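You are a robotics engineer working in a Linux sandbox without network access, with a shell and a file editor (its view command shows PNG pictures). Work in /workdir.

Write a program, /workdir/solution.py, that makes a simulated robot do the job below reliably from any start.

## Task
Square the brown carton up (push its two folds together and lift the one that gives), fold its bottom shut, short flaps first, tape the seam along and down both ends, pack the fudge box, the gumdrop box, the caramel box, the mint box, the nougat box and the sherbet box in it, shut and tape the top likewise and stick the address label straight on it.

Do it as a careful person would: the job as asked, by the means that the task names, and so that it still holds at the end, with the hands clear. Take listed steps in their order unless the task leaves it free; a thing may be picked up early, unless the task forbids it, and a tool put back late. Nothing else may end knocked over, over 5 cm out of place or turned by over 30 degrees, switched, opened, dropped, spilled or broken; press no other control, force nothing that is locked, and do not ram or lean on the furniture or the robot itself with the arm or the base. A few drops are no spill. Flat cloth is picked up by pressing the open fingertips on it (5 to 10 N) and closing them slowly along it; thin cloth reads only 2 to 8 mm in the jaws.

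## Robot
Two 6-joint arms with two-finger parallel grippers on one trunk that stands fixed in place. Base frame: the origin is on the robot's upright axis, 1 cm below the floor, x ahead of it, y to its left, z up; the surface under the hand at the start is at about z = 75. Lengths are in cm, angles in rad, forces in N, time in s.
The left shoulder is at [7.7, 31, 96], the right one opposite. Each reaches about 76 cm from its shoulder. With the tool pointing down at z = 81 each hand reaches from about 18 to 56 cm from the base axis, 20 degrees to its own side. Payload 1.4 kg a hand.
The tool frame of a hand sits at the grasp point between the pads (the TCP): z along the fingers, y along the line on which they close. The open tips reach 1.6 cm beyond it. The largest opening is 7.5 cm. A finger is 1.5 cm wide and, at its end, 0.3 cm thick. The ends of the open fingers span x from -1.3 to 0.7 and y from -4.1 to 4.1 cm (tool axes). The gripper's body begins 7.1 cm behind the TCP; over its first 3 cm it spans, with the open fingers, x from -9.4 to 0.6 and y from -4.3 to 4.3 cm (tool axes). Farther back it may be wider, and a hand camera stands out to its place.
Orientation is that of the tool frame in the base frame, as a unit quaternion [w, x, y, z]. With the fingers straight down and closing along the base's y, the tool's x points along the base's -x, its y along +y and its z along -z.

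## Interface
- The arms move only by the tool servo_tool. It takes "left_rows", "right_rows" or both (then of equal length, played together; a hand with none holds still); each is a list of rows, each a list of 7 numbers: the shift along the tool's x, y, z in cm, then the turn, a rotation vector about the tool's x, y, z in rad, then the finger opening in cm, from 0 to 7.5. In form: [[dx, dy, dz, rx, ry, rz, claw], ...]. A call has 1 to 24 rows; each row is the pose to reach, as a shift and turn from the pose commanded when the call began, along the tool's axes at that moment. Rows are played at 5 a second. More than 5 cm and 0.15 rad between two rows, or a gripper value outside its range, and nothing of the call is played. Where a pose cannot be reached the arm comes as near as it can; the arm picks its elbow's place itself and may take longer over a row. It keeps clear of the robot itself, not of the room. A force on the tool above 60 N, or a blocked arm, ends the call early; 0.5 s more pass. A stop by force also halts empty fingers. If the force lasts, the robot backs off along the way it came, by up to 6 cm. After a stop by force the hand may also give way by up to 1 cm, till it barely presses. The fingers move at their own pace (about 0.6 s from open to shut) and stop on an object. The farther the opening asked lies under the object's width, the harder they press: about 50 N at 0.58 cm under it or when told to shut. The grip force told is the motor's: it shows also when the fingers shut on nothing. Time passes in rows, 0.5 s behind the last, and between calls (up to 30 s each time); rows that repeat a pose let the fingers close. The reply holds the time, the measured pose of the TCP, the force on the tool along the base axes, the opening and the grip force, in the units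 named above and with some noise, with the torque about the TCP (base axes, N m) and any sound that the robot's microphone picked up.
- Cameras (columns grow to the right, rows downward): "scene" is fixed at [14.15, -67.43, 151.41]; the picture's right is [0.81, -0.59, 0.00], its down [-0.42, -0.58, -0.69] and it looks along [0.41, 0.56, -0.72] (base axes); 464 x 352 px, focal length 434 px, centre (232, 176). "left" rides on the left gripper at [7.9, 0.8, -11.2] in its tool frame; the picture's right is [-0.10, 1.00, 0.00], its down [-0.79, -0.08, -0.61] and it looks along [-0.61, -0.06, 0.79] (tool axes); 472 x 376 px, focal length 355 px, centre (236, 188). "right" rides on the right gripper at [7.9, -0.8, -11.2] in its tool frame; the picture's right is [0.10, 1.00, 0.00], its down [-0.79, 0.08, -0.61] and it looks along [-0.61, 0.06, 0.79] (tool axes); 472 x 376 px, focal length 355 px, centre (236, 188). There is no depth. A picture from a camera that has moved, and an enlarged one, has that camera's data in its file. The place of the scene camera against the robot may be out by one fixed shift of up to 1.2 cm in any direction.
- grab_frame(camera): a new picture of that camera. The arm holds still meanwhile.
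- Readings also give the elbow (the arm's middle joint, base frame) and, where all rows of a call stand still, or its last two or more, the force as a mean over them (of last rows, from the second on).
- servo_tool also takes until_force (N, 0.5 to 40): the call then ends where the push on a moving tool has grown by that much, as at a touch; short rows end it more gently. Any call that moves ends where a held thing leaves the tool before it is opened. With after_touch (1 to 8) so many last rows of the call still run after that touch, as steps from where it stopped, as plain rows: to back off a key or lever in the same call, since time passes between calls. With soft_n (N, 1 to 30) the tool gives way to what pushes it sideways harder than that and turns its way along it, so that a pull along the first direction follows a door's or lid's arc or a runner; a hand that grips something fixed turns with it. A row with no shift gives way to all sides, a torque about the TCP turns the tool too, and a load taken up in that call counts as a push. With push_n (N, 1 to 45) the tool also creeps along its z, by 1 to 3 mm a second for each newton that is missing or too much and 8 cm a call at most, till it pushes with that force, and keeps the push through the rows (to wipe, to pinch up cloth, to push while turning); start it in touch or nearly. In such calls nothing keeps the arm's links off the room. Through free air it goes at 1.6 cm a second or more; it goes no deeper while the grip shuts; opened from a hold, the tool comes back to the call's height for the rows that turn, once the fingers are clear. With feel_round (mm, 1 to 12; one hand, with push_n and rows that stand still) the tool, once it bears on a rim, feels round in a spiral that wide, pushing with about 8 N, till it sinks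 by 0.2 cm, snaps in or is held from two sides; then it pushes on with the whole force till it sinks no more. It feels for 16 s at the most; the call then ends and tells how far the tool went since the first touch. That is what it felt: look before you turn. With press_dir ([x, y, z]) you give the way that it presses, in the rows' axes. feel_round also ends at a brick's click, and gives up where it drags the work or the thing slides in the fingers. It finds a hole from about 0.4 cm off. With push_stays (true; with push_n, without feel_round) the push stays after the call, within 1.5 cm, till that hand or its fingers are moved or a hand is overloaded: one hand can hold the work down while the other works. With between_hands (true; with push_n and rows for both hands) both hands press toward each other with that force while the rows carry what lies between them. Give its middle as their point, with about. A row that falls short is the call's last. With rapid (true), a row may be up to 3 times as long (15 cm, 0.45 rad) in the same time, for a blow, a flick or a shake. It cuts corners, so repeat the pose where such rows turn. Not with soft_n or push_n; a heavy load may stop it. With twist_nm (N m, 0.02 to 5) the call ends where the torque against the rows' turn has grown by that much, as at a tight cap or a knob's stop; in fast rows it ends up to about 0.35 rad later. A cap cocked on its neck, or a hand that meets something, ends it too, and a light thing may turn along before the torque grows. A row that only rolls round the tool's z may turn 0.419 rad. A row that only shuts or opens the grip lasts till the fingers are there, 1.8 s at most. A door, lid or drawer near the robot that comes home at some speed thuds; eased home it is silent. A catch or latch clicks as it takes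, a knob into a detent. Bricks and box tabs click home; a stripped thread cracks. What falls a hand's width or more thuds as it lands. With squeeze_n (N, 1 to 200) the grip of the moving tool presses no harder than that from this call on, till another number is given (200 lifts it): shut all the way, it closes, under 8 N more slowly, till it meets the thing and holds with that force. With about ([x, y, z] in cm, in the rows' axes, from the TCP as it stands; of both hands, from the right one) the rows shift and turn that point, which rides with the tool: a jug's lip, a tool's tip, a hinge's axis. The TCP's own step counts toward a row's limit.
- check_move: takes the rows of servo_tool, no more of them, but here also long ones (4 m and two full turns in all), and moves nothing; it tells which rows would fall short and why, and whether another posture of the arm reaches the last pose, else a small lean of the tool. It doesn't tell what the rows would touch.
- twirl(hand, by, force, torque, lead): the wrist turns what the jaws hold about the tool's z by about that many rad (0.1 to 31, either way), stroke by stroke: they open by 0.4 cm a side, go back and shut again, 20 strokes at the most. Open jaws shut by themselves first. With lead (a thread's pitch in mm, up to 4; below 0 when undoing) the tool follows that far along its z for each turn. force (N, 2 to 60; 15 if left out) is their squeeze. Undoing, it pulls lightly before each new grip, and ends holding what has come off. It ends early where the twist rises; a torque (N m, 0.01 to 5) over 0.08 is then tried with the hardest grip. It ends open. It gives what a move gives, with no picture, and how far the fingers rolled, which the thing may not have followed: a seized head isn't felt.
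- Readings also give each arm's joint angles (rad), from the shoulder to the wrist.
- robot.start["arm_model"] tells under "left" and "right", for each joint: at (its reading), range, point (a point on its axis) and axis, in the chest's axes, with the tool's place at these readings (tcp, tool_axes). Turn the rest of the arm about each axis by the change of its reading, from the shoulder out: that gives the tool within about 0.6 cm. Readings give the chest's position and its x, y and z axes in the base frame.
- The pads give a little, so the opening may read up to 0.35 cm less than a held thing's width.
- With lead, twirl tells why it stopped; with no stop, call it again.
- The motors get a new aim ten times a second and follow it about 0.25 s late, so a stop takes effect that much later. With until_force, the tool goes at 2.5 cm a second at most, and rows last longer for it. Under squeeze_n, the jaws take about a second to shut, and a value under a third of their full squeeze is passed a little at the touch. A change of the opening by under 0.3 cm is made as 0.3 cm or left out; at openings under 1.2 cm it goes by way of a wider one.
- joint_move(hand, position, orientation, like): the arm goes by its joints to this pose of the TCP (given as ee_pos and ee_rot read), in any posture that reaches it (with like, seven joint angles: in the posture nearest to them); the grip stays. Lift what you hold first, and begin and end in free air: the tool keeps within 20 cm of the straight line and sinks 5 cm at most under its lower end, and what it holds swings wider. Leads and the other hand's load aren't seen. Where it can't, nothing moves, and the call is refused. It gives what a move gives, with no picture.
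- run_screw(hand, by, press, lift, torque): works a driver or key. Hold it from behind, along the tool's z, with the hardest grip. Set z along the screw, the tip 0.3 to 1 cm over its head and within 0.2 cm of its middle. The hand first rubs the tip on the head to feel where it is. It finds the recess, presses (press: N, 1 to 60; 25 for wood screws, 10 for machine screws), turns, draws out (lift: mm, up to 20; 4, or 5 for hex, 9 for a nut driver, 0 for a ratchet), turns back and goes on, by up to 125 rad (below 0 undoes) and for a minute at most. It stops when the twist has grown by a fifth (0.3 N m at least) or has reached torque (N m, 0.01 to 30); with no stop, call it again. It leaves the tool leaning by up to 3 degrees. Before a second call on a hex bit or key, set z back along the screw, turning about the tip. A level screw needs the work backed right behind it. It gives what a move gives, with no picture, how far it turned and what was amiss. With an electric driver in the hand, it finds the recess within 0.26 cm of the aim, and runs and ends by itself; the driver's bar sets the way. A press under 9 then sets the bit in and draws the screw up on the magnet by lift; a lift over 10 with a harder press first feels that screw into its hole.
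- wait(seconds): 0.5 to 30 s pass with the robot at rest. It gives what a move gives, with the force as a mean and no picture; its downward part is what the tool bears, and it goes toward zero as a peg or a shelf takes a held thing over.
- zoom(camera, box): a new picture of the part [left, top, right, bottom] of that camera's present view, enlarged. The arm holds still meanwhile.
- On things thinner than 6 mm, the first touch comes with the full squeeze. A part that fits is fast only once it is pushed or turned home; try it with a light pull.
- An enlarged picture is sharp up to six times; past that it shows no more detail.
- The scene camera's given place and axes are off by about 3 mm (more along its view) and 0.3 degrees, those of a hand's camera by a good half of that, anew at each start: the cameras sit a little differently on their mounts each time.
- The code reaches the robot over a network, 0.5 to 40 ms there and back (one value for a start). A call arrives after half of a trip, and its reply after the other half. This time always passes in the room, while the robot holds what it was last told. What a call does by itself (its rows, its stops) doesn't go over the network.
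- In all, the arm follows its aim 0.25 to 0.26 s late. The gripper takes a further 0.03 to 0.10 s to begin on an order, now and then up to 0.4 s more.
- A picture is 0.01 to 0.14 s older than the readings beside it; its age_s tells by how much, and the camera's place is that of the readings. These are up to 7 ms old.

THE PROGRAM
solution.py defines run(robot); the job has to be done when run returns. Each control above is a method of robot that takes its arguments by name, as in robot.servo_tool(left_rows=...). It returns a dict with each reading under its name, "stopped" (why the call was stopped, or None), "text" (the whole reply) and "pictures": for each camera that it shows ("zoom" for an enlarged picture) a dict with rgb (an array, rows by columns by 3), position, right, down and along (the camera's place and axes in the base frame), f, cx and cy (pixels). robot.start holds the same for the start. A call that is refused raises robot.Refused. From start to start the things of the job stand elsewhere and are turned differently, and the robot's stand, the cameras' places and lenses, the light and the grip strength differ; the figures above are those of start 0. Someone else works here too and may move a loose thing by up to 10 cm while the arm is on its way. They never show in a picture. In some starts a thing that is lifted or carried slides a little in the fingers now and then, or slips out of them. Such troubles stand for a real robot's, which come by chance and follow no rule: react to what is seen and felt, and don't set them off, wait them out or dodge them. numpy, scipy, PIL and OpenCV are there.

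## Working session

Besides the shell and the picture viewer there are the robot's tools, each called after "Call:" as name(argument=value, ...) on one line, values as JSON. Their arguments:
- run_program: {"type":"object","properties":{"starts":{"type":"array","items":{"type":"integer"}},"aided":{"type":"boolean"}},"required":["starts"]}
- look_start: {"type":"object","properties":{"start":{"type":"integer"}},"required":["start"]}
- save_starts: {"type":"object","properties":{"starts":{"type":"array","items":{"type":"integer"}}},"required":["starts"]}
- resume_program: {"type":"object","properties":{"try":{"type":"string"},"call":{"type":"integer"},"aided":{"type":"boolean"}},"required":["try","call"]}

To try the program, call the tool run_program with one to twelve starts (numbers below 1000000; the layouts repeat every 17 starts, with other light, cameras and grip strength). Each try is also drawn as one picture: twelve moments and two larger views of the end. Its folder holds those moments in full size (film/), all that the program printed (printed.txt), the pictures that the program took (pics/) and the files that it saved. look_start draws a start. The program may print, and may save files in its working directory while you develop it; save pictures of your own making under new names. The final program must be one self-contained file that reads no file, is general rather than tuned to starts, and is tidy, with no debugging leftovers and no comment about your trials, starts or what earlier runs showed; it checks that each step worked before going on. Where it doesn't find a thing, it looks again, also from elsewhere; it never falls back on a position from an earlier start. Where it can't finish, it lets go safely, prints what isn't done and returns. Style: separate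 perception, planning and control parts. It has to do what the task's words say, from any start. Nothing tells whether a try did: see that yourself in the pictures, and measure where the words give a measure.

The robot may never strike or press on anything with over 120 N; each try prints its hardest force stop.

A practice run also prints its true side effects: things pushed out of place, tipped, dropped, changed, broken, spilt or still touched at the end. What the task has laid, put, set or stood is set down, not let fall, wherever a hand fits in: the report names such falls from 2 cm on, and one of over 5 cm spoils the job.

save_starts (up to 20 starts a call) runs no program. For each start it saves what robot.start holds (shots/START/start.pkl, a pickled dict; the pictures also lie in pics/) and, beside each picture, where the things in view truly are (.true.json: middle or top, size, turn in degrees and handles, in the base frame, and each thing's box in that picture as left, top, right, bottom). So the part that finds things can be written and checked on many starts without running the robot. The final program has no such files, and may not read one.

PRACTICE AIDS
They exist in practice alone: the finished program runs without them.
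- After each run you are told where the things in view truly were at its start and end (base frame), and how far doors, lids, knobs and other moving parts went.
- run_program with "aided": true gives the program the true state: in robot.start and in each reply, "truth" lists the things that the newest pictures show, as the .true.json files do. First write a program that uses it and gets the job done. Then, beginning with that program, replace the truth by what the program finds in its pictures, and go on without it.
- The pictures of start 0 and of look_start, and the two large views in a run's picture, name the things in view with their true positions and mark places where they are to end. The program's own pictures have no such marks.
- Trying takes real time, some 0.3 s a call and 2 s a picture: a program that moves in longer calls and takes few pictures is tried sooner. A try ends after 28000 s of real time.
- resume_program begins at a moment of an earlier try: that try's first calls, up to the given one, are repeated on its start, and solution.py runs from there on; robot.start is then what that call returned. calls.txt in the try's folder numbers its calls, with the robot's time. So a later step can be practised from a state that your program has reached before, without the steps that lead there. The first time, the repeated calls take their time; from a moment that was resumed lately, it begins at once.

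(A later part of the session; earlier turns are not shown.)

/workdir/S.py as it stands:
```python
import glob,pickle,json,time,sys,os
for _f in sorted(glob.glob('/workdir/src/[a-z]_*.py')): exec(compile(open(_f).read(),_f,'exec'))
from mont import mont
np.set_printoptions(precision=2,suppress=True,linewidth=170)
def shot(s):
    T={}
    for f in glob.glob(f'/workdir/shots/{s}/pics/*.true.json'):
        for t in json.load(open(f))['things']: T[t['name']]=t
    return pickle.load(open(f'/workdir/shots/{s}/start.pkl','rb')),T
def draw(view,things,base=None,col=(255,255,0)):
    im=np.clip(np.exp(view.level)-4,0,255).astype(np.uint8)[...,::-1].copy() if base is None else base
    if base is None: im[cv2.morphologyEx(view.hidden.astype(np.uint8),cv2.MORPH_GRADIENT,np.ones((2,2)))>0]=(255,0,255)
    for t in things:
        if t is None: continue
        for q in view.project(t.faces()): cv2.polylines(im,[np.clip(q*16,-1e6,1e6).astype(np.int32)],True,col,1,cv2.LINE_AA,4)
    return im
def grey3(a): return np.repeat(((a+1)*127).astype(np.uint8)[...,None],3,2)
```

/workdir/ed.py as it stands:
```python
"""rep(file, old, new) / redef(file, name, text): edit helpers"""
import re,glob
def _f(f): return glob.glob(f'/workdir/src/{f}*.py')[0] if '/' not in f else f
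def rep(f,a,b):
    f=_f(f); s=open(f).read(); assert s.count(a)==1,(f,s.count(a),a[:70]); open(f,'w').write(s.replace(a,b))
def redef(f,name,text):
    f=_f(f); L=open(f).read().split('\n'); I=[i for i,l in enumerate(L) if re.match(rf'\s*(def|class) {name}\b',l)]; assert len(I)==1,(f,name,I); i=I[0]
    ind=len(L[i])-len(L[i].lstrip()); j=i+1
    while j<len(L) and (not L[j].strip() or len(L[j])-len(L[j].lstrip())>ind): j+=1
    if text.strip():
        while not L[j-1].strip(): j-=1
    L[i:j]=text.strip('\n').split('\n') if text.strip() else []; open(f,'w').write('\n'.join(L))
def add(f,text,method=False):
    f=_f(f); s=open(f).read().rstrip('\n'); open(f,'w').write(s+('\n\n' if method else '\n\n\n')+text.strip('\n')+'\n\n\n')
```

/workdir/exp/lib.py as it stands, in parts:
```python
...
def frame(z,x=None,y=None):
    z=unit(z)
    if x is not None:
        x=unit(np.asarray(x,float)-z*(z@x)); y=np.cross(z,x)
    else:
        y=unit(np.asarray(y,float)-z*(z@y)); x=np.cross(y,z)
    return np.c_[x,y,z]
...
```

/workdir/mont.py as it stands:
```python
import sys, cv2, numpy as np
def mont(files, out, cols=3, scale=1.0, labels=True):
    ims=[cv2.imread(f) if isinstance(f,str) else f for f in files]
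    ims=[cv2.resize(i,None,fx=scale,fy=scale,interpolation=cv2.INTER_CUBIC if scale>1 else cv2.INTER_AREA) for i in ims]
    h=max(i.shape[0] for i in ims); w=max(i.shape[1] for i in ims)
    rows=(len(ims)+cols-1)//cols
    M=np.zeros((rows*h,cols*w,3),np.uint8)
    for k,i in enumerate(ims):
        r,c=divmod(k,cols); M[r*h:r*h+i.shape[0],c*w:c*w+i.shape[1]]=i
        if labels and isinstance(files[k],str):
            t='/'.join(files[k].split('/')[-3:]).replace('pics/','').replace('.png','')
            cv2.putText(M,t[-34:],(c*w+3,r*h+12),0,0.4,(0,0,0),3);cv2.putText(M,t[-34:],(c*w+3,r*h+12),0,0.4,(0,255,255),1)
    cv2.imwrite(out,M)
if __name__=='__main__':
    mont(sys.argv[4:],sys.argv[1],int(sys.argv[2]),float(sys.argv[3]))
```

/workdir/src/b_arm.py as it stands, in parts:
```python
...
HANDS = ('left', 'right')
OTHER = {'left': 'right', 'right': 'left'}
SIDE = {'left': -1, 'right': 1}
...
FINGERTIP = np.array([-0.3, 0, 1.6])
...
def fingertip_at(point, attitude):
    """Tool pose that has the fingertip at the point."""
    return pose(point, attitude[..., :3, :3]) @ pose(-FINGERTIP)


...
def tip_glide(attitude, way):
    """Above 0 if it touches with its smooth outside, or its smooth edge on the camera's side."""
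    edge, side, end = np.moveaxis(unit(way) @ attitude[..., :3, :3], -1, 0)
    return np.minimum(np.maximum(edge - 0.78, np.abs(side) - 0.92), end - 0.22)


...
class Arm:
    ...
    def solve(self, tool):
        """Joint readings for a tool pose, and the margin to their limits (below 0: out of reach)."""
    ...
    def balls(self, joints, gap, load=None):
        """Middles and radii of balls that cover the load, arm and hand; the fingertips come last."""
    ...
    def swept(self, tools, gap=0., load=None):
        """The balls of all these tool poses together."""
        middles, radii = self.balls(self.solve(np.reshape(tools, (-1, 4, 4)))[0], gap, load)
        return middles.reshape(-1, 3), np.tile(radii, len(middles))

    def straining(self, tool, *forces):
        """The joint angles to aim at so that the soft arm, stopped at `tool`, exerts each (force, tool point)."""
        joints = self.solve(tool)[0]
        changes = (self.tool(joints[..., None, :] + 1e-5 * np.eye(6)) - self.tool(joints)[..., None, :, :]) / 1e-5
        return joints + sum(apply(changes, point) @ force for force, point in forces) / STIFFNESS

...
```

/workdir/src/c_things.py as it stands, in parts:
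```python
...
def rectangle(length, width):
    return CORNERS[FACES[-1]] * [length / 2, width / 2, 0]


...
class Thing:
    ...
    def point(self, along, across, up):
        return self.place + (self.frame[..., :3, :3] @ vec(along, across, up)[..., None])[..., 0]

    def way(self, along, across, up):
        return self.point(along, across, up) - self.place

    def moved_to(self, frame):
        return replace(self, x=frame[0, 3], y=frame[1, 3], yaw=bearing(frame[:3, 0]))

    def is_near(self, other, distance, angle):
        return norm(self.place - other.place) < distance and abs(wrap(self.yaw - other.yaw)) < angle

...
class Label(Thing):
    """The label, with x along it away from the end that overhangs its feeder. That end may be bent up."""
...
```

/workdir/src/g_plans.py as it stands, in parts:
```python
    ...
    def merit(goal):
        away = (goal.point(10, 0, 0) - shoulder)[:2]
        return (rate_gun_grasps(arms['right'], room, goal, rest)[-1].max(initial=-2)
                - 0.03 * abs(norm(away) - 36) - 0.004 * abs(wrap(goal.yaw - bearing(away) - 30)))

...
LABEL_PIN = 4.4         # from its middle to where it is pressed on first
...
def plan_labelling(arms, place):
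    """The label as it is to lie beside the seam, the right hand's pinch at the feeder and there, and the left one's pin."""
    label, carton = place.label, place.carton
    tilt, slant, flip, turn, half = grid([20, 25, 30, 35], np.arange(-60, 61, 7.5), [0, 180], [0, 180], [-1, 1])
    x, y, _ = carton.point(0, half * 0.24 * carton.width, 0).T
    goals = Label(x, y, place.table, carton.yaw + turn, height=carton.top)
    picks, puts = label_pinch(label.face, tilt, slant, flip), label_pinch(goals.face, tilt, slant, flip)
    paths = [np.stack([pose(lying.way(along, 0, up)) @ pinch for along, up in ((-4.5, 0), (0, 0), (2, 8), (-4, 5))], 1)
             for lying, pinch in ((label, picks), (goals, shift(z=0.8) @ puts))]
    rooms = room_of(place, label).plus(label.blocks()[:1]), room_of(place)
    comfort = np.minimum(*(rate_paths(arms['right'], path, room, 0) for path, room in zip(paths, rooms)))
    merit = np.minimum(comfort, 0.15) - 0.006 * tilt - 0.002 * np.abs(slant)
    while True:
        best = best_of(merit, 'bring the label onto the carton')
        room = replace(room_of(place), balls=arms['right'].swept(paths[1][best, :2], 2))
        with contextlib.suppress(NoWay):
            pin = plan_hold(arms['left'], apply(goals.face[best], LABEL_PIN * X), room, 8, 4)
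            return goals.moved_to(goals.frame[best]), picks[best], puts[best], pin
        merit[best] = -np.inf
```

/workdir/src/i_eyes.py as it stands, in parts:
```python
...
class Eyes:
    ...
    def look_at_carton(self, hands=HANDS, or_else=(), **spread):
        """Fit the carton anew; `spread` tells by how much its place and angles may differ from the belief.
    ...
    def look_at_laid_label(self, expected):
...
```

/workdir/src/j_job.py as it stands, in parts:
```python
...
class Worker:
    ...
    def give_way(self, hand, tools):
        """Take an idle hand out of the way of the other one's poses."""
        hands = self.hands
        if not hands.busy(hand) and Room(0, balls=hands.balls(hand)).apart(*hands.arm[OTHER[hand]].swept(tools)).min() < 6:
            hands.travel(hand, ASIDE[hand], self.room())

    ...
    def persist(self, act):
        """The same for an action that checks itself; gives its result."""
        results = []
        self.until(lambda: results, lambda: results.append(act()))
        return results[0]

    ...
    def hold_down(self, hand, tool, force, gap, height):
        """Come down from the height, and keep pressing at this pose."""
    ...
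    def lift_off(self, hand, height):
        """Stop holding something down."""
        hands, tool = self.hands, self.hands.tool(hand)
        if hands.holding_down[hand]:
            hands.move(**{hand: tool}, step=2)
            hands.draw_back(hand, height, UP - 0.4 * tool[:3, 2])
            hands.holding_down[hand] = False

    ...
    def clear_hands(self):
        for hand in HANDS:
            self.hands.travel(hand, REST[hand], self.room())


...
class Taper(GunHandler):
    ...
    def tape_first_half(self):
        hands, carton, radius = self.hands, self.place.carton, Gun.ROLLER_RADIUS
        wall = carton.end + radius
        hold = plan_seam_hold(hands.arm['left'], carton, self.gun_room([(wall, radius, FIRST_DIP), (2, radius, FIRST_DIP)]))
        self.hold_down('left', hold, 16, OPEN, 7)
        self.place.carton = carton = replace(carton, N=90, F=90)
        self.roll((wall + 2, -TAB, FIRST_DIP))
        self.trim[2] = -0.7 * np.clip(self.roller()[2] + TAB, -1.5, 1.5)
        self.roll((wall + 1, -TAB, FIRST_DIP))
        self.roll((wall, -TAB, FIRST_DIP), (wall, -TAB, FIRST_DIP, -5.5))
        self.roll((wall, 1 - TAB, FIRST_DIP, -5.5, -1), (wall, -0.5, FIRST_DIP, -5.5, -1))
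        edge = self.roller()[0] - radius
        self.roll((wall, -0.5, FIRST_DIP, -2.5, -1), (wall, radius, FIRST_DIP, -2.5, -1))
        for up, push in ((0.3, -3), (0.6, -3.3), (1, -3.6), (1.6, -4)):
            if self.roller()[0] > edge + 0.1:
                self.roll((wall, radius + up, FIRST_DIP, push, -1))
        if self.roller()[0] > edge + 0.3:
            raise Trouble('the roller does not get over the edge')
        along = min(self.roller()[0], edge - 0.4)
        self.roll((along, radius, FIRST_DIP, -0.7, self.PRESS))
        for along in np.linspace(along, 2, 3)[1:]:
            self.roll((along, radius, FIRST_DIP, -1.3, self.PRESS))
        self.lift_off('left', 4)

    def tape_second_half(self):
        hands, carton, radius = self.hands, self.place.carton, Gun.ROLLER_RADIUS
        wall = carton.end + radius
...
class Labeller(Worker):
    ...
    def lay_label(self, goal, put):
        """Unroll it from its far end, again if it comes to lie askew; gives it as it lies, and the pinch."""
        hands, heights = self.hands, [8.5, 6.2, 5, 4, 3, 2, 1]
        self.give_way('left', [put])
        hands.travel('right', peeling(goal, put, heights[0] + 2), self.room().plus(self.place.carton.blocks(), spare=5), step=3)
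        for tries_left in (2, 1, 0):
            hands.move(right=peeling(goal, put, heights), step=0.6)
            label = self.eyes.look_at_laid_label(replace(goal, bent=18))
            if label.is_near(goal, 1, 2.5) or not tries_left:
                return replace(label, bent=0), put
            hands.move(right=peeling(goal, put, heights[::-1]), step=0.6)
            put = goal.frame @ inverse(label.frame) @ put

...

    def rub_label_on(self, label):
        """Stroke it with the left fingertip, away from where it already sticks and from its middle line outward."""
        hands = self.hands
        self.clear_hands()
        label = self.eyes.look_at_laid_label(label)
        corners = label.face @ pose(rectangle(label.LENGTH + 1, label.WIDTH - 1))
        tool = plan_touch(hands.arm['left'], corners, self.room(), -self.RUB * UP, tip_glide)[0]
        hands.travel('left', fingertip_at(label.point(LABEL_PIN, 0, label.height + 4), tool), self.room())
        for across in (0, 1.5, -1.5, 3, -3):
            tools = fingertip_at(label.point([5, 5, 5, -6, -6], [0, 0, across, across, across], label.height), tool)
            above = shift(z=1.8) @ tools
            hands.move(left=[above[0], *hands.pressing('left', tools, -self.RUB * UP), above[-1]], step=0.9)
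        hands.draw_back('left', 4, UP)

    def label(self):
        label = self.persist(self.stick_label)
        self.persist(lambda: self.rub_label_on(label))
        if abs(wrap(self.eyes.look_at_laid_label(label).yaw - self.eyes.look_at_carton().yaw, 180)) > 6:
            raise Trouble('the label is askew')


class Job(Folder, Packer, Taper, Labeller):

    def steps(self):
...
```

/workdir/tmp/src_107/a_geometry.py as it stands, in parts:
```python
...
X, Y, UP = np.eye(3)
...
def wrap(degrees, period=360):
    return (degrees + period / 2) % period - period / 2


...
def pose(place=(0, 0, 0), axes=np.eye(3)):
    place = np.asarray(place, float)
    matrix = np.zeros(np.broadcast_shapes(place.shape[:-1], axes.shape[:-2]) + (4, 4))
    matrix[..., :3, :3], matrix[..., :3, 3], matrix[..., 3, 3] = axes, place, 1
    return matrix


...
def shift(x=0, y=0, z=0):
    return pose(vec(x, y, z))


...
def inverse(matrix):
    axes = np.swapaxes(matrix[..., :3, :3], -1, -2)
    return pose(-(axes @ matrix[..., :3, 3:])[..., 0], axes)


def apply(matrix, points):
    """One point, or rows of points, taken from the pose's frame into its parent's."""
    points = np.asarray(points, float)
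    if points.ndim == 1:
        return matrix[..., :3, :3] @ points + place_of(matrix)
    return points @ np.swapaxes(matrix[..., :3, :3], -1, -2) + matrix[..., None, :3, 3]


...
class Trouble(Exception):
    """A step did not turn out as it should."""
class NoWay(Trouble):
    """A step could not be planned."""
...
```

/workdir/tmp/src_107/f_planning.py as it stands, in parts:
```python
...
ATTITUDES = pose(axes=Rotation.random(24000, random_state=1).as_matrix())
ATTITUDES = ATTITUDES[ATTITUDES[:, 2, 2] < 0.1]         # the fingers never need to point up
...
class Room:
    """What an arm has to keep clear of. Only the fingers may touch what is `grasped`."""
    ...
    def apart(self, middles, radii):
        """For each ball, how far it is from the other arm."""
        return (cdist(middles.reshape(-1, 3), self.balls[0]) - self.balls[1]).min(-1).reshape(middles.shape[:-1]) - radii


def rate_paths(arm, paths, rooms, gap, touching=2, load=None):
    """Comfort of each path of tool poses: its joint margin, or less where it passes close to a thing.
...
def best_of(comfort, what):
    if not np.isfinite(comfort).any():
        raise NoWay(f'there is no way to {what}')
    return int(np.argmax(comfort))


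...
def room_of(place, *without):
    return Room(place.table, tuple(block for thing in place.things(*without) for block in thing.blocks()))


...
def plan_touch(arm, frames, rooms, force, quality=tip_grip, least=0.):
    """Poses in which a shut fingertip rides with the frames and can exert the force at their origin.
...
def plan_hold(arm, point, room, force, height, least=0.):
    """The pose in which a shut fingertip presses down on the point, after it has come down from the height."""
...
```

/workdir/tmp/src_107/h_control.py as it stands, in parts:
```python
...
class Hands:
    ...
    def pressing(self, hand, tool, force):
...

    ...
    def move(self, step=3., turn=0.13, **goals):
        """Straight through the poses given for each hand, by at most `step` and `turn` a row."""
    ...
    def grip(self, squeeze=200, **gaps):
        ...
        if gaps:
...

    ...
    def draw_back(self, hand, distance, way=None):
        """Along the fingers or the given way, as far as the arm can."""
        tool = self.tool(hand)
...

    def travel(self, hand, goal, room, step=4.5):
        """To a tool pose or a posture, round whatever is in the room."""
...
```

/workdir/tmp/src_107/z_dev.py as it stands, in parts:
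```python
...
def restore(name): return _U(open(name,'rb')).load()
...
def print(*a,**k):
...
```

```bash
cd /workdir && cat src/z_dev.py
```

```text
# ---- development harness (not in the final build) ----
import pickle, time, traceback
np.set_printoptions(precision=2, suppress=True, linewidth=160)
class Spy:
    def __init__(s, robot):
        s.r=robot; s.start=robot.start; s.Refused=robot.Refused; s.n=0; s.truth={}; s.fresh={}; s.log=[]; s.take(robot.start); s.said=set(); s.pics=0
    def take(s, r):
        s.last=r
        if 'truth' in r: s.fresh.update({t['name']:t for t in r['truth']}); s.truth.update(s.fresh)
    def __getattr__(s, name):
        def f(**k):
            s.n+=1; r=getattr(s.r,name)(**k)
            if name in('servo_tool','wait') and 'travel' not in [f.name for f in traceback.extract_stack()]: s.fresh={}
            s.take(r)
            if name in('grab_frame','zoom'): s.pics+=1
            for l in r['text'].split('\n'):
                if not l.startswith(('left_','right_','clock','chest','left joints allow','right joints allow')) and 'times; it has' not in l and 'stops so far' not in l and l.strip() and l!='taken' and 'rip' not in l.split(): print(f'   [{s.n}]',l[:140])
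            return r
        return f
import json, os, sys
CFG=json.load(open('/workdir/dev.json'))
WALLS={'front':(0,8.65),'back':(0,-8.65),'left':(-12.2,0),'right':(12.2,0)}
def true_carton(F):
    """middle, yaw, tilt, angles from the true state"""
    g=lambda n:F.get('brown carton '+n); A={n.split()[2][0]+n.split()[3][0]:t['now'] for n,t in F.items() if 'now' in t and n.startswith('brown')}
    th=A.get('rw',A.get('lw',180-A.get('bw',np.nan))); A['rw']=th; th=90 if np.isnan(th) else th; P,Q=[],[]
    for w,(x,y) in WALLS.items():
        c=np.array([x-y*cos(th),y*sin(th),0]); t=F.get('brown carton') if w=='front' else g(w+' wall'); d=np.array([np.sign(y),0,0]) if y else np.sign(x)*np.array([cos(th),-sin(th),0])
        if t: P.append(c); Q.append(t['centre'])
        for e,s in (('bottom',-1),('top',1)):
            t=g(f'{w} {e} flap')
            if t: p=c+[0,0,s*(4.7 if x else 5.07)]; P+=[p,p+8*s*d]; Q+=[t['pivot'],np.array(t['pivot'])+8*np.array(t['axis'])]
    if len(P)<3: return None
    P,Q=np.array(P,float),np.array(Q,float); R=Rotation.align_vectors(Q-Q.mean(0),P-P.mean(0))[0].as_matrix()
    true_carton.R=R
    return Q.mean(0)-R@P.mean(0),wrap(bearing(R[:,0])+90,180)-90,np.degrees(np.arccos(min(1,abs(R[2,2])))),A
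def tc(tag=''):
    t=true_carton(SPY.fresh)
    if t is None: return tag+' (no truth)'
    m,yaw,tilt,A=t; m=apply(JOB.dev['G'],m); end='t' if JOB.place.carton.other_end_shut else 'b'
    return f"{tag} T({m[0]:.1f},{m[1]:.1f},{yaw+bearing(JOB.dev['G'][:3,0]):.0f}) t{tilt:.0f} c{A.get('rw',A.get('lw',0)):.0f} "+' '.join(f'{k}{v:.0f}' for k,v in sorted(A.items()) if k[1]!='w' and abs(v)>1.5 and (k[1]==end or abs(v-90)>4))
def dbg(tag='',size=50,at=None):
    v=JOB.eyes.close_up(JOB.place.carton.point(0,0,12) if at is None else at,size); cv2.imwrite(f'dbg{SPY.n:04d}.png',np.clip(np.exp(v.level)-4,0,255).astype(np.uint8)[...,::-1] if 'zoom' not in SPY.last['pictures'] else SPY.last['pictures']['zoom']['rgb'][...,::-1])
    if tag!='': print('  ',SPY.n,tc(str(tag)))
def lag(tag='',hs=HANDS):
    h=JOB.hands; R=JOB.place.carton.frame[:3,:3]; F=lambda v,n=1:' '.join(f'{x:.{n}f}' for x in v)
    print('  ',SPY.n,tag,*[f"| {k[0]} tip {F(apply(inverse(JOB.place.carton.frame),h.fingertip(k)))} lag {F((apply(h.order[k],FINGERTIP)-apply(h.read_pose(k),FINGERTIP))@R)} F {F(np.array(h.reading[k+'_contact_force'])@R,0)} g{h.opening(k):.1f}/{h.reading[k+'_finger_force']:.0f}" for k in hs])
def _wrap(cls,name,after):
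    f=getattr(cls,name)
    def g(s,*a,**k):
        r=f(s,*a,**k); after(s,r,*a); return r
    setattr(cls,name,g)
def _seen(s,c,*a):
    if CFG.get('v',1) and 'G' in JOB.dev: print(f"  {SPY.n} see({c.x:.1f},{c.y:.1f},{c.yaw:.0f}) c{c.corner:.0f} "+' '.join(f'{n}{getattr(c,n):.0f}' for n in FLAPS if abs(getattr(c,n))>1.5),tc('|'))
_wrap(Eyes,'look_at_carton',_seen)
SHOTS=[]
_wrap(Eyes,'shoot',lambda s,r,*a:SHOTS.append(r))
def _logged(name):
    f=getattr(Eyes,name)
    def g(s,*a,**k):
        import copy
        del SHOTS[:]; before=copy.deepcopy(s.place); r=None
        try: r=f(s,*a,**k); return r
        finally:
            if SPY: save(f'look{SPY.n:04d}.pkl',dict(name=name,before=before,a=a,k=k,shots=SHOTS,r=r,truth=SPY.fresh,cal=s.calibration,G=JOB.dev.get('G')))
    setattr(Eyes,name,g)
for _n in ('look_at_carton','look_at_box','look_at_gun','look_at_label','look_at_laid_label','look_at_tape'): _logged(_n)
def _surveyed(s,r):
    t=SPY.truth.get('brown carton'); c=s.place.carton; JOB.dev['gun0']=SPY.truth.get('red tape gun')
    if t: m=apply(pose(t['centre'])@rot_z(t['yaw']),[8.5,0,0]); m[2]=t['foot_top_z'][0]; JOB.dev['G']=c.frame@inverse(pose(m)@rot_z(t['yaw']))
_wrap(Eyes,'survey',_surveyed)
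class _P(pickle.Pickler):
    def persistent_id(s,o):
        if isinstance(o,Spy): return 'SPY'
        if isinstance(o,type) and globals().get(o.__name__) is o: return o.__name__
class _U(pickle.Unpickler):
    def persistent_load(s,p): return globals()[p]
def save(name,o): _P(open(name,'wb')).dump(o)
def restore(name): return _U(open(name,'rb')).load()
SPY=None
import builtins
def print(*a,**k):
    if SPY is None or CFG.get('loud') or str(a[0]).startswith(('FAILED','Trying','END','no mark')): builtins.print(*([f'{SPY.n}'] if SPY and str(a[0]).startswith('Trying') else []),*a,**k)
    if SPY is not None: builtins.print(*a,**k,file=open('log.txt','a'))
def summary():
    T=SPY.truth; J=JOB; dbg('',40); t=true_carton(SPY.fresh) or true_carton(T); l=T['address label']; g=T.get('red tape gun'); g0=J.dev.get('gun0')
    print('END',tc(),'label',np.round(apply(inverse(pose(t[0])@rot_z(t[1])),l['centre']),1),'%.1f'%wrap(l['yaw']+90-t[1],180),l['foot_top_z'],'gun',g0 and (np.subtract(g['centre'],g0['centre']).round(1),g['yaw']-g0['yaw']))
def gun_in_hand(tag):
    J=JOB; h=J.hands; dbg('',50,h.tool('right')[:3,3]-8*UP); t=SPY.fresh.get('red tape gun')
    if t and 'handles' in t:
        F=inverse(h.tool('right')@inverse(J.grasp))@J.dev['G']; print('  ',SPY.n,tag,'gun centre',(apply(F,t['centre'])-[15.35,1.69,0]).round(1),'handle',apply(F,t['handles'][0]).round(1),'roller',J.roller().round(1),tc())
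def _around(cls,name,before=None,after=None):
    f=getattr(cls,name)
    def g(s,*a,**k):
        on=SPY is not None and 'G' in JOB.dev
        if on and before: before(s,*a)
        r=f(s,*a,**k)
        if on and after: after(s,r,*a)
        return r
    setattr(cls,name,g)
_around(Taper,'tape_first_half',lambda s:gun_in_hand('start'),lambda s,r:gun_in_hand('half'))
_around(Taper,'tape_second_half',None,lambda s,r:gun_in_hand('end'))
_around(Taper,'roll',None,lambda s,r,*st:print('     ',SPY.n,np.round(st[-1],1),s.roller().round(1)))
_mv=Hands.move
def _move(s,*a,**k):
    who=sys._getframe(1); tag=f'{who.f_code.co_name}:{who.f_lineno-who.f_code.co_firstlineno}'
    if SPY is not None and who.f_code.co_name in CFG.get('split',[]):
        hs=[h for h in HANDS if h in k]
        for i in range(len(np.reshape(k[hs[0]],(-1,4,4)))):
            _mv(s,*a,**{**k,**{h:np.reshape(k[h],(-1,4,4))[i] for h in hs}}); lag(f'. {tag}/{i}',hs); dbg('   =')
            with contextlib.suppress(Exception): print('        ',tips())
        return
    try: return _mv(s,*a,**k)
    finally:
        if SPY is not None and 'G' in JOB.dev and who.f_code.co_name!='roll':
            lag('. '+tag,[h for h in HANDS if h in k or s.busy(h)])
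            if {f.name for f in traceback.extract_stack()}&set(CFG.get('trace',[])): dbg('   =')
Hands.move=_move
PLAYS=[]
def _travelled(s,r,h,*a):
    if s.load[h] is None: PLAYS.append((h,s.ordered_joints(h),s.ideal[h].solve(s.sent[h])[0],s.joints(h))); save('plays.pkl',PLAYS)
_around(Hands,'travel',None,_travelled)
_around(Hands,'grip',None,lambda s,r,*a:a and print('  ',SPY.n,'gripped',[(s.opening(h),s.reading[h+'_finger_force']) for h in HANDS]))
_around(Hands,'aim_anew',lambda s,h,o:print('  ',SPY.n,'sync',h,place_of(s.order[h]-s.read_pose(h)).round(1)))
def _lab(s,l,*a):
    t=SPY.fresh.get('address label'); print('  ',SPY.n,'label (%.1f,%.1f,%.1f) b%.0f'%(l.x,l.y,l.yaw,l.bent),t and (apply(JOB.dev['G'],t['centre']).round(1),t['yaw']+90,t['foot_top_z']))
_around(Eyes,'look_at_laid_label',None,_lab); _around(Eyes,'look_at_label',None,_lab)
def _box(s,b,n):
    t=SPY.fresh.get(n+' box'); print('  ',SPY.n,n,'(%.1f,%.1f,%.0f)'%(b.x,b.y,b.yaw),b.size.round(1),t and ((place_of(b.middle)-apply(JOB.dev['G'],t['centre'])).round(1),round(wrap(b.yaw-t['yaw']-90,180)),t['size']))
_around(Eyes,'look_at_box',None,_box)
def _packed(s,r,n):
    c=true_carton(SPY.fresh)
    if c: print('  ',SPY.n,'in:',*[f"{k[0]}{np.round(apply(inverse(pose(c[0])@rot_z(c[1])),t['centre']),1)}{wrap(t['yaw']+90-c[1],180):.0f}/{t['tilt']}" for k in BOXES for t in [SPY.fresh.get(k+' box')] if t and k not in s.place.boxes])
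_around(Packer,'pack',None,_packed)
def run(robot):
    global SPY,JOB
    SPY=Spy(robot); first=0; key=lambda r:[r['clock'],r['left_ee_pos'],r['right_ee_pos']]
    if robot.start['clock']>0:
        import glob
        for f in sorted(glob.glob('/workdir/runs/*/mark*.json'))[::-1]:
            k=json.load(open(f))
            if abs(k[0]-robot.start['clock'])<4 and np.allclose(k[1:],key(robot.start)[1:],atol=.5): break
        else: print('no mark',key(robot.start)); return
        JOB,first,SPY.n,T=restore(f[:-4]+'pkl'); SPY.truth={**T,**SPY.truth}; N=Job(SPY)
        JOB.hands.__dict__.setdefault('sent',dict(JOB.hands.order))
        for a,b in ((JOB,N),(JOB.hands,N.hands),(JOB.eyes,N.eyes),(JOB.place,N.place)): a.__dict__.update({**b.__dict__,**a.__dict__})
    else: JOB=Job(SPY); JOB.dev={}
    for i,(what,step) in enumerate(JOB.steps()):
        if i<first: continue
        t0=time.process_time()
        try: step()
        except Exception as e:
            print('FAILED',what,SPY.n,repr(e),' < '.join(f'{f.name}:{f.lineno}' for f in traceback.extract_tb(e.__traceback__)[::-1][:5])); save('fail.pkl',JOB)
            if 'G' in JOB.dev: dbg('end')
            return
        print(f'#{i} {what[:14]} @{SPY.n} {time.process_time()-t0:.0f}s'); save(f'mark{i}.pkl',(JOB,i+1,SPY.n,SPY.truth)); json.dump(key(JOB.hands.reading),open(f'mark{i}.json','w'))
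        if i>=CFG.get('until',99): return
    if 'G' in JOB.dev: summary()


def tips():
    t=true_carton(SPY.fresh); h=JOB.hands
    return ' '.join(str(np.round(h.fingertip(k)[2]-JOB.place.table,1)) for k in HANDS)+' z%.1f'%(apply(JOB.dev['G'],t[0])[2]-JOB.place.table)+' inK '+' '.join(str(np.round(true_carton.R.T@(apply(inverse(JOB.dev['G']),h.fingertip(k))-t[0]),1)) for k in HANDS)
```

```bash
cd /workdir && for f in runs/*/log.txt; do n=$(grep -c "lay_label:6" $f); [ $n -gt 0 ] && echo $f $n $(grep "^END" $f | sed 's/.*label/label/' | cut -c1-50); done | sed 's/runs.//; s/.log.txt//' | tail -40; sed -n '/^#19/,$p' runs/108_start119/log.txt | grep "see\|label (" | cut -c1-150
```

```text
081_start3 1 label [0.5 4.5 5.3] -0.6 [85.3, 85.3] gun (array([
094_start13 1 label [ 0. -4. 5.3] 1.5 [83.5, 83.6] gun (array
100_start104 1 label [0.1 3.8 5.3] 0.7 [85.1, 85.1] gun (array([0
100_start105 1 label [ 0.4 -4.6 5.3] 0.2 [85.3, 85.3] gun (array
100_start111 1
100_start112 1 label [ 0. -4.3 5.3] -1.7 [85.4, 85.5] gun (arra
100_start118 1 label [-0.3 -4.6 5.2] 0.3 [84.2, 84.3] gun (array
108_start119 1 label [-0.4 -3.5 5.3] 0.5 [85.4, 85.5] gun (array
108_start120 1
108_start127 1
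108_start131 1
108_start132 1
  1162 see(47.3,-6.5,-37) c90 N90 R98 F90 L91 | T(47.2,-6.7,-37) t0 c89 bt90 ft90 lt92 rt90
   1168 label (63.6,-40.3,-3.7) b0 (array([ 63.5, -40.2,  82.7]), -4.0, [82.4, 82.5])
   1178 label (44.8,-9.2,-36.7) b14 (array([45. , -9.4, 86.5]), -37.0, [85.4, 87.1])
   1191 label (44.9,-9.2,-36.7) b0 (array([44.9, -9.3, 85.7]), -37.0, [85.4, 85.5])
   1206 label (44.7,-9.2,-36.5) b0 (array([44.8, -9.2, 85.7]), -37.0, [85.4, 85.5])
  1211 see(47.2,-6.5,-38) c90 N90 R98 F90 L91 | T(47.2,-6.6,-37) t0 c89 bt90 ft90 lt92 rt90
```

```bash
cd /workdir && export PYTHONPATH=$PYTHONPATH:. OMP_NUM_THREADS=1 OPENBLAS_NUM_THREADS=1 && cp -r src tmp/src_108 && cat > tmp/e1.py <<'EOF'
from ed import *
rep('g_','''    while True:
        best = best_of(merit, 'bring the label onto the carton')
        room = replace(room_of(place), balls=arms['right'].swept(paths[1][best, :2], 2))
        with contextlib.suppress(NoWay):
            pin = plan_hold(arms['left'], apply(goals.face[best], LABEL_PIN * X), room, 8, 4)
            return goals.moved_to(goals.frame[best]), picks[best], puts[best], pin
        merit[best] = -np.inf
''','''    for spare, best in itertools.product((4, 2, 0), np.argsort(-merit)[:np.isfinite(merit).sum()]):
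        middles, radii = arms['right'].swept(paths[1][best, [0, 1, 3]], 2)
        room = replace(room_of(place), balls=(middles, radii + spare * (radii > 2)))
        with contextlib.suppress(NoWay):
            pin = plan_hold(arms['left'], apply(goals.face[best], LABEL_PIN * X), room, 8, 4)
            return goals.moved_to(goals.frame[best]), picks[best], puts[best], pin
    raise NoWay('there is no way to bring the label onto the carton')


def plan_rubbing(arms, place, label, force):
    """The attitude in which the left fingertip glides over the label, and where the right one steadies the carton."""
    carton, room = place.carton, room_of(place)
    corners = label.face @ pose(rectangle(label.LENGTH + 1, label.WIDTH - 1))
    strokes = plan_touch(arms['left'], corners, room, -force * UP, tip_glide)
    room = replace(room, balls=arms['left'].swept(strokes))
    for across in np.array([-0.35, 0.35, 0]) * carton.width * np.sign(apply(inverse(carton.frame), label.place)[1]):
        with contextlib.suppress(NoWay):
            return strokes[0], plan_hold(arms['right'], carton.point(carton.length / 2 - 1.5, across, carton.top), room, 10, 4)
    raise NoWay('there is no way to steady the carton')
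''')
rep('j_','''            label = self.eyes.look_at_laid_label(replace(goal, bent=18))
            if label.is_near(goal, 1, 2.5) or not tries_left:''','''            label = goal
            with contextlib.suppress(Trouble):
                label = self.eyes.look_at_laid_label(replace(goal, bent=18))
            if label.is_near(goal, 1, 2.5) or not tries_left:''')
rep('j_','''again if it comes to lie askew; gives''','''again if it is seen to lie askew; gives''')
rep('j_','''        self.lift_off('left', 4)
        return label
''','''        self.lift_off('left', 4)
        self.clear_hands()
        return self.eyes.look_at_laid_label(label)
''')
redef('j_','rub_label_on','''    def rub_label_on(self, label):
        """Stroke it with the left fingertip, away from where it already sticks and from its middle line outward."""
        hands = self.hands
        tool, steady = plan_rubbing(hands.arm, self.place, label, self.RUB)
        self.give_way('left', [steady])
        self.hold_down('right', steady, 10, 0, 4)
        hands.travel('left', fingertip_at(label.point(LABEL_PIN, 0, label.height + 4), tool), self.room())
        for across in (0, 1.5, -1.5, 3, -3):
            tools = fingertip_at(label.point([5, 5, 5, -6, -6], [0, 0, across, across, across], label.height), tool)
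            above = shift(z=1.8) @ tools
            hands.move(left=[above[0], *hands.pressing('left', tools, -self.RUB * UP), above[-1]], step=0.9)
        hands.draw_back('left', 4, UP)
        self.lift_off('right', 4)
''')
redef('j_','label','''    def label(self):
        label = self.persist(self.stick_label)
        on_carton = inverse(self.place.carton.frame) @ label.frame
        self.persist(lambda: self.rub_label_on(label))
        carton = self.eyes.look_at_carton()
        label = self.eyes.look_at_laid_label(label.moved_to(carton.frame @ on_carton))
        if abs(wrap(label.yaw - carton.yaw, 180)) > 6:
            raise Trouble('the label is askew')
''')
EOF
python tmp/e1.py && ./build && sed -n '1,60p' src/b_arm.py && cat dry.py && cat dryr.py
```

```text
# =============================================================================================
# Model of the arms
# =============================================================================================

HANDS = ('left', 'right')
OTHER = {'left': 'right', 'right': 'left'}
SIDE = {'left': -1, 'right': 1}
JOINT_RANGE = np.array([[-2.58, -1.535, 0.035, -1.535, -1.535, -2.059],
                        [2.58, 2.059, 3.054, 1.535, 1.535, 2.059]])
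STIFFNESS = np.array([8000, 8000, 8000, 1000, 1000, 1000.])     # N cm per rad
FRICTION = np.radians([0.24, 0.1, 0.55, 0.45, 0.37, 0.36])      # how far a moving joint trails its aim
LOAD_FRICTION = np.radians([0, 0.015, 0, 0, 0, 0])              # and how much more for each cm of reach
UPPER_ARM, FOREARM, WRIST_LINK, ELBOW_SET = 26.4, 25.22, 7.4, 0.24
WRIST_TO_TOOL = np.array([4.4, 0, 16.62])
FINGERTIP = np.array([-0.3, 0, 1.6])
OPEN = 7.5
GENTLE = 3          # a squeeze that carries a box of sweets and leaves no dent
ASIDE = {hand: np.array([-1.1 * SIDE[hand], -0.4, 1.8, 1.1, 0, 0]) for hand in HANDS}
REST = {hand: np.array([-2.05 * SIDE[hand], -0.5, 1.95, 1.1, 0, 0]) for hand in HANDS}
PEDESTAL = Block(shift(2, 0, 85), np.array([15.3, 50, 4]))
TRUNK = Block(shift(-5.5, 0, 135), np.array([4, 4, 45]))

# Balls (x, y, z, radius) in the tool frame that cover the hand and one shut finger.
HAND_BALLS = np.array([[-4.4, 0, -14.5, 3.3], [-4.4, 0, -11.5, 3.3], [-7, 2.6, -8.8, 2.6],
                       [-7, -2.6, -8.8, 2.6], [-1.8, 2.6, -8.8, 2.6], [-1.8, -2.6, -8.8, 2.6],
                       *([out, 0, -12.2, 1.4] for out in (0.5, 2, 3.5, 5, 6.5)), [8.3, 0, -11.7, 2.2]])
FINGER_BALLS = np.array([[-4.5, 1, -5.3, 2], [-1.7, 1, -4, 2], [-1, 0.8, -2, 1.5],
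                         [-0.5, 0.5, -0.3, 1], [-0.3, 0.3, 1, 0.7]])
LINK_RADIUS = 3.8


def joint_margin(joints):
    return np.minimum(joints - JOINT_RANGE[0], JOINT_RANGE[1] - joints).min(-1)


def fingertip_at(point, attitude):
    """Tool pose that has the fingertip at the point."""
    return pose(point, attitude[..., :3, :3]) @ pose(-FINGERTIP)


def tip_grip(attitude, way):
    """Above 0 if a fingertip that presses this way touches with its rubber end."""
    edge, side, end = np.moveaxis(unit(way) @ attitude[..., :3, :3], -1, 0)
    return np.where(end > 0, 1 - np.hypot(edge / np.where(edge > 0, 0.64, 0.45), side / 0.9), -1)


def tip_glide(attitude, way):
    """Above 0 if it touches with its smooth outside, or its smooth edge on the camera's side."""
    edge, side, end = np.moveaxis(unit(way) @ attitude[..., :3, :3], -1, 0)
    return np.minimum(np.maximum(edge - 0.78, np.abs(side) - 0.92), end - 0.22)


def tip_lead(attitude, way):
    """Above 0 if it does not trail so much that the finger's flank would ride up on the thing."""
    return attitude[..., :3, 2] @ unit(way) + 0.15


def hand_camera(hand):
    """The camera's pose in the tool frame."""
    along, right = unit([-0.61, 0.06 * SIDE[hand], 0.79]), unit([0.1 * SIDE[hand], 1, 0])
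"""kinematic dry run with perfect perception: dry.py [layouts] (from=step)"""
from tmp.g2 import *
import S, traceback
from fake import Fake
from multiprocessing import Pool
S.lag=S.dbg=S.tc=S.tips=lambda *a,**k:""; OUT=[]; S.print=lambda *a,**k:OUT.append(' '.join(map(str,a))) if str(a[0]).startswith(('Trying','!')) else None
class V:
    def __init__(s,F): s.frame=F
Eyes.view=lambda s,cam,box=None:V(s.hands.tool(cam)@hand_camera(cam))
Eyes.still_there=lambda *a:True
def lac(s,hands=HANDS,**k):
    c=s.place.carton; v=[]
    for h in hands:
        if not s.hands.busy(h) and s.hands.load[h] is None: v+=s.glance(h,c.faces().reshape(-1,3).mean(0),(36,52),v) or OUT.append('noview') or []
    return c
Eyes.look_at_carton=lac; Eyes.look_at_rolled_carton=lambda s,c:None
def lf(s,thing,find,hands,height):
    v=[]
    for h in hands: v+=s.glance(h,thing.faces().reshape(-1,3).mean(0),np.add((18,30),height),v,steepness=30) or s.glance(h,thing.faces().reshape(-1,3).mean(0),np.add((28,45),height),v,steepness=30)
    if not v: OUT.append('noview '+type(thing).__name__)
    return thing
Eyes.look_for=lf
Eyes.close_up=lambda *a:None
S.find_laid_label=lambda e,v:e if len(v)>1 else OUT.append('noview laid') or e
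S.tape_depths=lambda c,v:np.ones(1) if len(v)>2 else OUT.append('noview tape') or np.ones(1)
exec(open('/workdir/tmp/dry_more.py').read())
_op=Hands.opening
def opening(s,h):
    fr=sys._getframe(1); n=fr.f_code.co_name
    return fr.f_locals['box'].size[1] if 'box' in fr.f_locals else 2.1 if 'gun' in n else .3 if n=='pinch' else _op(s,h)
Hands.opening=opening
def one(n):
    del OUT[:]; R=Fake(n%17); J=S.JOB=Job(R); P=workplace(n); M=[m for m in sorted(glob.glob('/workdir/runs/*/mark0.pkl')) if int(m.split('start')[1].split('/')[0])%17==n and m.split('/')[3]>'074']
    if M: K=restore(M[-1])[0]; P=K.place; J.hands.arm=K.hands.arm; OUT.append('real')
    J.place.__dict__.update(P.__dict__); J.eyes.overview=V(pose(R.start['pictures']['scene']['position'])); J.dev={}; t0=time.time(); what=''
    try:
        for h in HANDS: J.hands.travel(h,REST[h],Room(84))
        J.eyes.survey=lambda:None
        for i,(what,step) in enumerate(J.steps()): step()
    except Exception as e: OUT.append(f'FAILED {what} {e!r} '+' < '.join(f'{f.name}:{f.lineno}' for f in traceback.extract_tb(e.__traceback__)[::-1][:5])); J.hands.robot=None; del J.eyes.survey; J.eyes.overview=None; save(f'tmp/dry/fail{n}.pkl',J)
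    return f'{n} {f(J.spot) if J.spot else ""} {time.time()-t0:.0f}s '+'; '.join(dict.fromkeys(OUT)).replace('Trying again: ','~')
if __name__=='__main__':
    for o in Pool(2).imap(one,[int(a) for a in sys.argv[1:]] or range(17)): print(o,flush=True)
"""dryr.py markfile: kinematic run of the present build from a saved mark"""
import sys; A=sys.argv[1:]; sys.argv=sys.argv[:1]
from dry import *
for x in open('tmp/extras').read().split(): exec(compile(open(x).read(),x,'exec'),S.__dict__)
J,first=restore(A[0])[:2]; S.JOB=J; R=Fake(13); J.hands.robot=R; N=Job(R)
for a,b in ((J,N),(J.hands,N.hands),(J.eyes,N.eyes),(J.place,N.place)): a.__dict__.update({**b.__dict__,**a.__dict__})
R.jump(J.hands); S.print=print if len(A)>1 else S.print
for what,step in J.steps()[first:]:
    t0=time.time(); step(); print(what,f'{time.time()-t0:.0f}s',*OUT,end=' | '); del OUT[:]
```

```bash
cd /workdir && export PYTHONPATH=$PYTHONPATH:. OMP_NUM_THREADS=1 OPENBLAS_NUM_THREADS=1 && cat > tmp/pl.py <<'EOF'
from S import *
import S,glob,time
for m in sorted(glob.glob('runs/1*/mark19.pkl')):
    J=restore(m)[0]; A=J.hands.arm; P=J.place; t0=time.time()
    try:
        goal,pick,put,pin=plan_labelling(A,P); t1=time.time()-t0
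        out=pose(goal.way([0,0,-2,-4,-4],0,[1.3,1.5,1.8,2.5,6]))@put
        aim=A['left'].straining(pin,(-8*UP,FINGERTIP))
        d=[Room(0,balls=A['right'].swept(t,1.4)).apart(*A['left'].balls(aim,0)).min() for t in out]
        R=P.carton.frame[:3,:3]
        print(m[5:18],'%.1fs'%t1,'y',apply(inverse(P.carton.frame),goal.place)[1].round(),'z_r',(put[:3,2]@R).round(2),'z_l',(pin[:3,2]@R).round(2),np.round(d,1),end=' ')
        tool,st=plan_rubbing(A,P,goal,7)
        ts=fingertip_at(goal.point([5,5,-6,-6],[3,-3,3,-3],goal.height),tool); aim=A['right'].straining(st,(-10*UP,FINGERTIP))
        rm=Room(0,balls=A['right'].balls(aim,0))
        print('rub',(-UP@tool[:3,:3]).round(2),apply(inverse(P.carton.frame)@st,FINGERTIP).round(),rm.apart(*A['left'].balls(A['left'].straining(ts,(-7*UP,FINGERTIP)),0)).min(1).round(1),rm.apart(*A['left'].balls(A['left'].solve(ts)[0],0)).min().round(1))
    except Trouble as e: print(m,e)
EOF
python tmp/pl.py
```

```text
100_start104/ 0.3s y 4.0 z_r [ 0.72  0.61 -0.34] z_l [ 0.38 -0.25 -0.89] [1.8 1.7 1.8 2.6 3.1] rub [ 0.83 -0.05  0.55] [11. -6. 10.] [14.3  8.5 18.  13.6] 8.3
100_start105/ 0.0s y 4.0 z_r [ 0.41  0.87 -0.29] z_l [ 0.51 -0.48 -0.72] [3.3 3.2 4.2 3.6 3.9] rub [ 0.84 -0.1   0.53] [11. -6. 10.] [12.6  8.5 19.7 15.8] 6.4
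100_start107/ 0.1s y -4.0 z_r [-0.65  0.61 -0.46] z_l [ 0.17  0.08 -0.98] [6.6 6.5 8.1 9.7 8.4] rub [0.87 0.27 0.41] [11.  6. 10.] [ 9.  13.1  6.9  5.4] 2.4
100_start111/ 0.7s y -4.0 z_r [ 0.69  0.61 -0.4 ] z_l [ 0.35 -0.34 -0.87] [2.8 2.8 3.  3.9 4.7] rub [0.87 0.26 0.42] [11.  6. 10.] [ 4.9  7.2 12.1  8.4] 2.8
100_start112/ 0.1s y -4.0 z_r [-0.53  0.79 -0.3 ] z_l [ 0.22 -0.09 -0.97] [ 7.3  7.2  8.8 10.4  9.9] rub [0.84 0.27 0.48] [11. -6. 10.] [12.  17.6  6.8  8.6] 4.1
100_start118/ 0.1s y -4.0 z_r [-0.64  0.71 -0.3 ] z_l [ 0.19 -0.02 -0.98] [ 7.5  7.4  9.  10.6  9.8] rub [0.81 0.43 0.4 ] [11.  6. 10.] [ 7.1 11.2  5.2  5.9] 2.7
108_start119/ 0.7s y -4.0 z_r [ 0.72  0.61 -0.34] z_l [ 0.39 -0.23 -0.89] [1.5 1.4 1.5 2.3 3.1] rub [0.89 0.21 0.4 ] [11. -6. 10.] [ 9.2  7.4 18.2 12.6] 5.0
108_start120/ 0.7s y -4.0 z_r [-0.64  0.71 -0.3 ] z_l [ 0.19 -0.01 -0.98] [ 7.5  7.4  9.  10.6  9.8] rub [0.87 0.27 0.41] [11.  6. 10.] [ 7.6 11.3  6.9  4.7] 2.5
108_start127/ 0.5s y -4.0 z_r [ 0.84  0.26 -0.48] z_l [ 0.41 -0.31 -0.85] [2.  2.1 2.5 3.3 3. ] runs/108_start127/mark19.pkl there is no way to put a fingertip there
108_start131/ 0.1s y 4.0 z_r [-0.61  0.71 -0.35] z_l [ 0.16 -0.04 -0.99] [6.4 6.3 7.8 9.3 8.7] rub [ 0.9  -0.09  0.43] [11. -6. 10.] [13.6 17.4  7.4 12.8] 6.5
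108_start132/ 0.7s y -4.0 z_r [-0.64  0.71 -0.3 ] z_l [ 0.17 -0.01 -0.98] [6.8 6.7 8.3 9.9 9. ] rub [0.87 0.27 0.41] [11.  6. 10.] [ 7.9 11.2  6.7  4.6] 2.2
```

```bash
cd /workdir && export PYTHONPATH=$PYTHONPATH:. OMP_NUM_THREADS=1 OPENBLAS_NUM_THREADS=1 && cat > tmp/pl2.py <<'EOF'
from S import *
import S,glob,time
for m in sorted(glob.glob('runs/1*/mark19.pkl')):
    J=restore(m)[0]; A=J.hands.arm; P=J.place; c=P.carton; print(m[5:18],'%.0f %.0f %.0f'%(c.x,c.y,c.yaw),end=' ')
    for half in (-1,1):
        x,y,_=c.point(0,half*.24*c.width,0); L=Label(x,y,P.table,c.yaw,height=c.top)
        corners = L.face @ pose(rectangle(L.LENGTH + 1, L.WIDTH - 1))
        for h in HANDS:
            w=tip_glide(ATTITUDES,-UP); paths=corners@fingertip_at(np.zeros(3),ATTITUDES[w>0])[:,None]; cf=rate_paths(A[h],paths,room_of(P),0,4)
            print(half,h[0],np.isfinite(cf).sum(),'%.2f'%cf.max(),end=' | ')
    print()
EOF
python tmp/pl2.py
```

```text
100_start104/ 43 -1 -34 -1 l 1 0.03 | -1 r 155 0.35 | 1 l 63 0.35 | 1 r 2 0.01 | 
100_start105/ 44 -9 -42 -1 l 2 0.03 | -1 r 134 0.35 | 1 l 44 0.33 | 1 r 2 0.02 | 
100_start107/ 46 -6 -42 -1 l 36 0.17 | -1 r 119 0.22 | 1 l 34 0.23 | 1 r 1 0.02 | 
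100_start111/ 46 -6 -40 -1 l 30 0.21 | -1 r 179 0.35 | 1 l 43 0.33 | 1 r 2 0.02 | 
100_start112/ 48 -7 -37 -1 l 28 0.30 | -1 r 200 0.35 | 1 l 44 0.33 | 1 r 1 0.01 | 
100_start118/ 45 -6 -38 -1 l 5 0.12 | -1 r 145 0.35 | 1 l 45 0.35 | 1 r 2 0.02 | 
108_start119/ 47 -6 -37 -1 l 26 0.27 | -1 r 203 0.35 | 1 l 44 0.33 | 1 r 1 0.01 | 
108_start120/ 46 -8 -41 -1 l 31 0.21 | -1 r 196 0.35 | 1 l 39 0.33 | 1 r 2 0.02 | 
108_start127/ 43 -6 -40 -1 l 0 -inf | -1 r 78 0.17 | 1 l 45 0.23 | 1 r 1 0.02 | 
108_start131/ 45 -6 -41 -1 l 8 0.17 | -1 r 165 0.35 | 1 l 48 0.35 | 1 r 2 0.02 | 
108_start132/ 46 -7 -40 -1 l 33 0.21 | -1 r 190 0.35 | 1 l 43 0.33 | 1 r 2 0.02 | 
```

```bash
cd /workdir && export PYTHONPATH=$PYTHONPATH:. OMP_NUM_THREADS=1 OPENBLAS_NUM_THREADS=1 && cat > tmp/e1.py <<'EOF'
from ed import *
rep('g_',"radii + spare * (radii > 2)","radii + spare * np.minimum(radii / 2, 1)")
redef('g_','plan_rubbing','''def plan_rubbing(arms, place, label, force):
    """The hand whose fingertip can glide over the label, its attitude, and the pose in which the other one steadies the carton."""
    carton, room = place.carton, room_of(place)
    hand = 'left' if apply(inverse(carton.frame), label.place)[1] > 0 else 'right'
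    corners = label.face @ pose(rectangle(label.LENGTH + 1, label.WIDTH - 1))
    strokes = plan_touch(arms[hand], corners, room, -force * UP, tip_glide)
    corner = carton.point(-0.44 * SIDE[hand] * carton.length, 0.3 * SIDE[hand] * carton.width, carton.top)
    return hand, strokes[0], plan_hold(arms[OTHER[hand]], corner, replace(room, balls=arms[hand].swept(strokes)), 10, 4)
''')
redef('j_','rub_label_on','''    def rub_label_on(self, label):
        """Stroke it with a fingertip, away from where it already sticks and from its middle line outward."""
        hands = self.hands
        hand, tool, steady = plan_rubbing(hands.arm, self.place, label, self.RUB)
        self.clear_hands()
        self.hold_down(OTHER[hand], steady, 10, 0, 4)
        hands.grip(**{hand: 0})
        hands.travel(hand, fingertip_at(label.point(LABEL_PIN, 0, label.height + 4), tool), self.room())
        for across in (0, 1.5, -1.5, 3, -3):
            tools = fingertip_at(label.point([5, 5, 5, -6, -6], [0, 0, across, across, across], label.height), tool)
            above = shift(z=1.8) @ tools
            hands.move(**{hand: [above[0], *hands.pressing(hand, tools, -self.RUB * UP), above[-1]]}, step=0.9)
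        hands.draw_back(hand, 4, UP)
        self.lift_off(OTHER[hand], 4)
''')
EOF
python tmp/e1.py && ./build && python - <<'EOF'
s=open('tmp/pl.py').read()
s=s.replace("tool,st=plan_rubbing(A,P,goal,7)","h,tool,st=plan_rubbing(A,P,goal,7); A={'left':A[h],'right':A[OTHER[h]]}")
open('tmp/pl.py','w').write(s)
EOF
python tmp/pl.py
```

```text
100_start104/ 0.3s y 4.0 z_r [ 0.72  0.61 -0.34] z_l [ 0.31 -0.38 -0.87] [3.6 3.5 4.  4.9 5.2] rub [ 0.83 -0.05  0.55] [11. -5. 10.] [13.4  7.7 17.3 13.1] 7.5
100_start105/ 0.0s y 4.0 z_r [ 0.41  0.87 -0.29] z_l [ 0.47 -0.64 -0.61] [5.5 5.5 4.7 3.8 4.1] rub [ 0.84 -0.1   0.53] [11. -5. 10.] [12.   6.6 16.8 12.8] 5.7
100_start107/ 0.1s y -4.0 z_r [-0.65  0.61 -0.46] z_l [ 0.19 -0.01 -0.98] [ 7.5  7.4  9.  10.6  9.9] rub [0.86 0.14 0.5 ] [-11.   5.  10.] [14.   8.1 15.8 10.6] 6.3
100_start111/ 0.8s y -4.0 z_r [ 0.69  0.61 -0.4 ] z_l [ 0.27 -0.36 -0.89] [3.4 3.4 4.  5.  5.5] rub [0.87 0.   0.49] [-11.   5.  10.] [14.1 18.   6.3 10.2] 5.6
100_start112/ 0.1s y -4.0 z_r [-0.53  0.79 -0.3 ] z_l [ 0.22 -0.09 -0.97] [ 7.3  7.2  8.8 10.4  9.9] rub [0.88 0.04 0.47] [-11.   5.  10.] [11.1  7.1 19.1 15.1] 6.7
100_start118/ 0.1s y -4.0 z_r [-0.64  0.71 -0.3 ] z_l [ 0.19 -0.02 -0.98] [ 7.5  7.4  9.  10.6  9.8] rub [0.88 0.04 0.47] [-11.   5.  10.] [11.2  7.3 19.1 15.3] 6.7
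108_start119/ 0.6s y -4.0 z_r [ 0.72  0.61 -0.34] z_l [ 0.33 -0.36 -0.87] [3.2 3.2 3.7 4.6 5.3] rub [0.87 0.   0.49] [-11.   5.  10.] [14.3 18.2  6.4 10.5] 5.8
108_start120/ 0.7s y -4.0 z_r [-0.64  0.71 -0.3 ] z_l [ 0.19 -0.01 -0.98] [ 7.5  7.4  9.  10.6  9.8] rub [0.88 0.04 0.47] [-11.   5.  10.] [10.8  6.8 18.6 15.4] 6.2
108_start127/ 0.7s y -4.0 z_r [ 0.71  0.5  -0.5 ] z_l [ 0.27 -0.36 -0.89] [3.4 3.3 3.9 4.9 3.7] rub [0.84 0.13 0.52] [-11.   5.  10.] [10.9 15.9  8.3 13.1] 5.7
108_start131/ 0.2s y 4.0 z_r [-0.61  0.71 -0.35] z_l [ 0.19 -0.01 -0.98] [ 7.5  7.4  9.  10.5 10. ] rub [ 0.9  -0.09  0.43] [11. -5. 10.] [13.1 16.8  6.7 12. ] 5.7
108_start132/ 0.7s y -4.0 z_r [-0.64  0.71 -0.3 ] z_l [ 0.17 -0.01 -0.98] [6.8 6.7 8.3 9.9 9. ] rub [0.88 0.04 0.47] [-11.   5.  10.] [10.9  7.  18.8 15.4] 6.3
```

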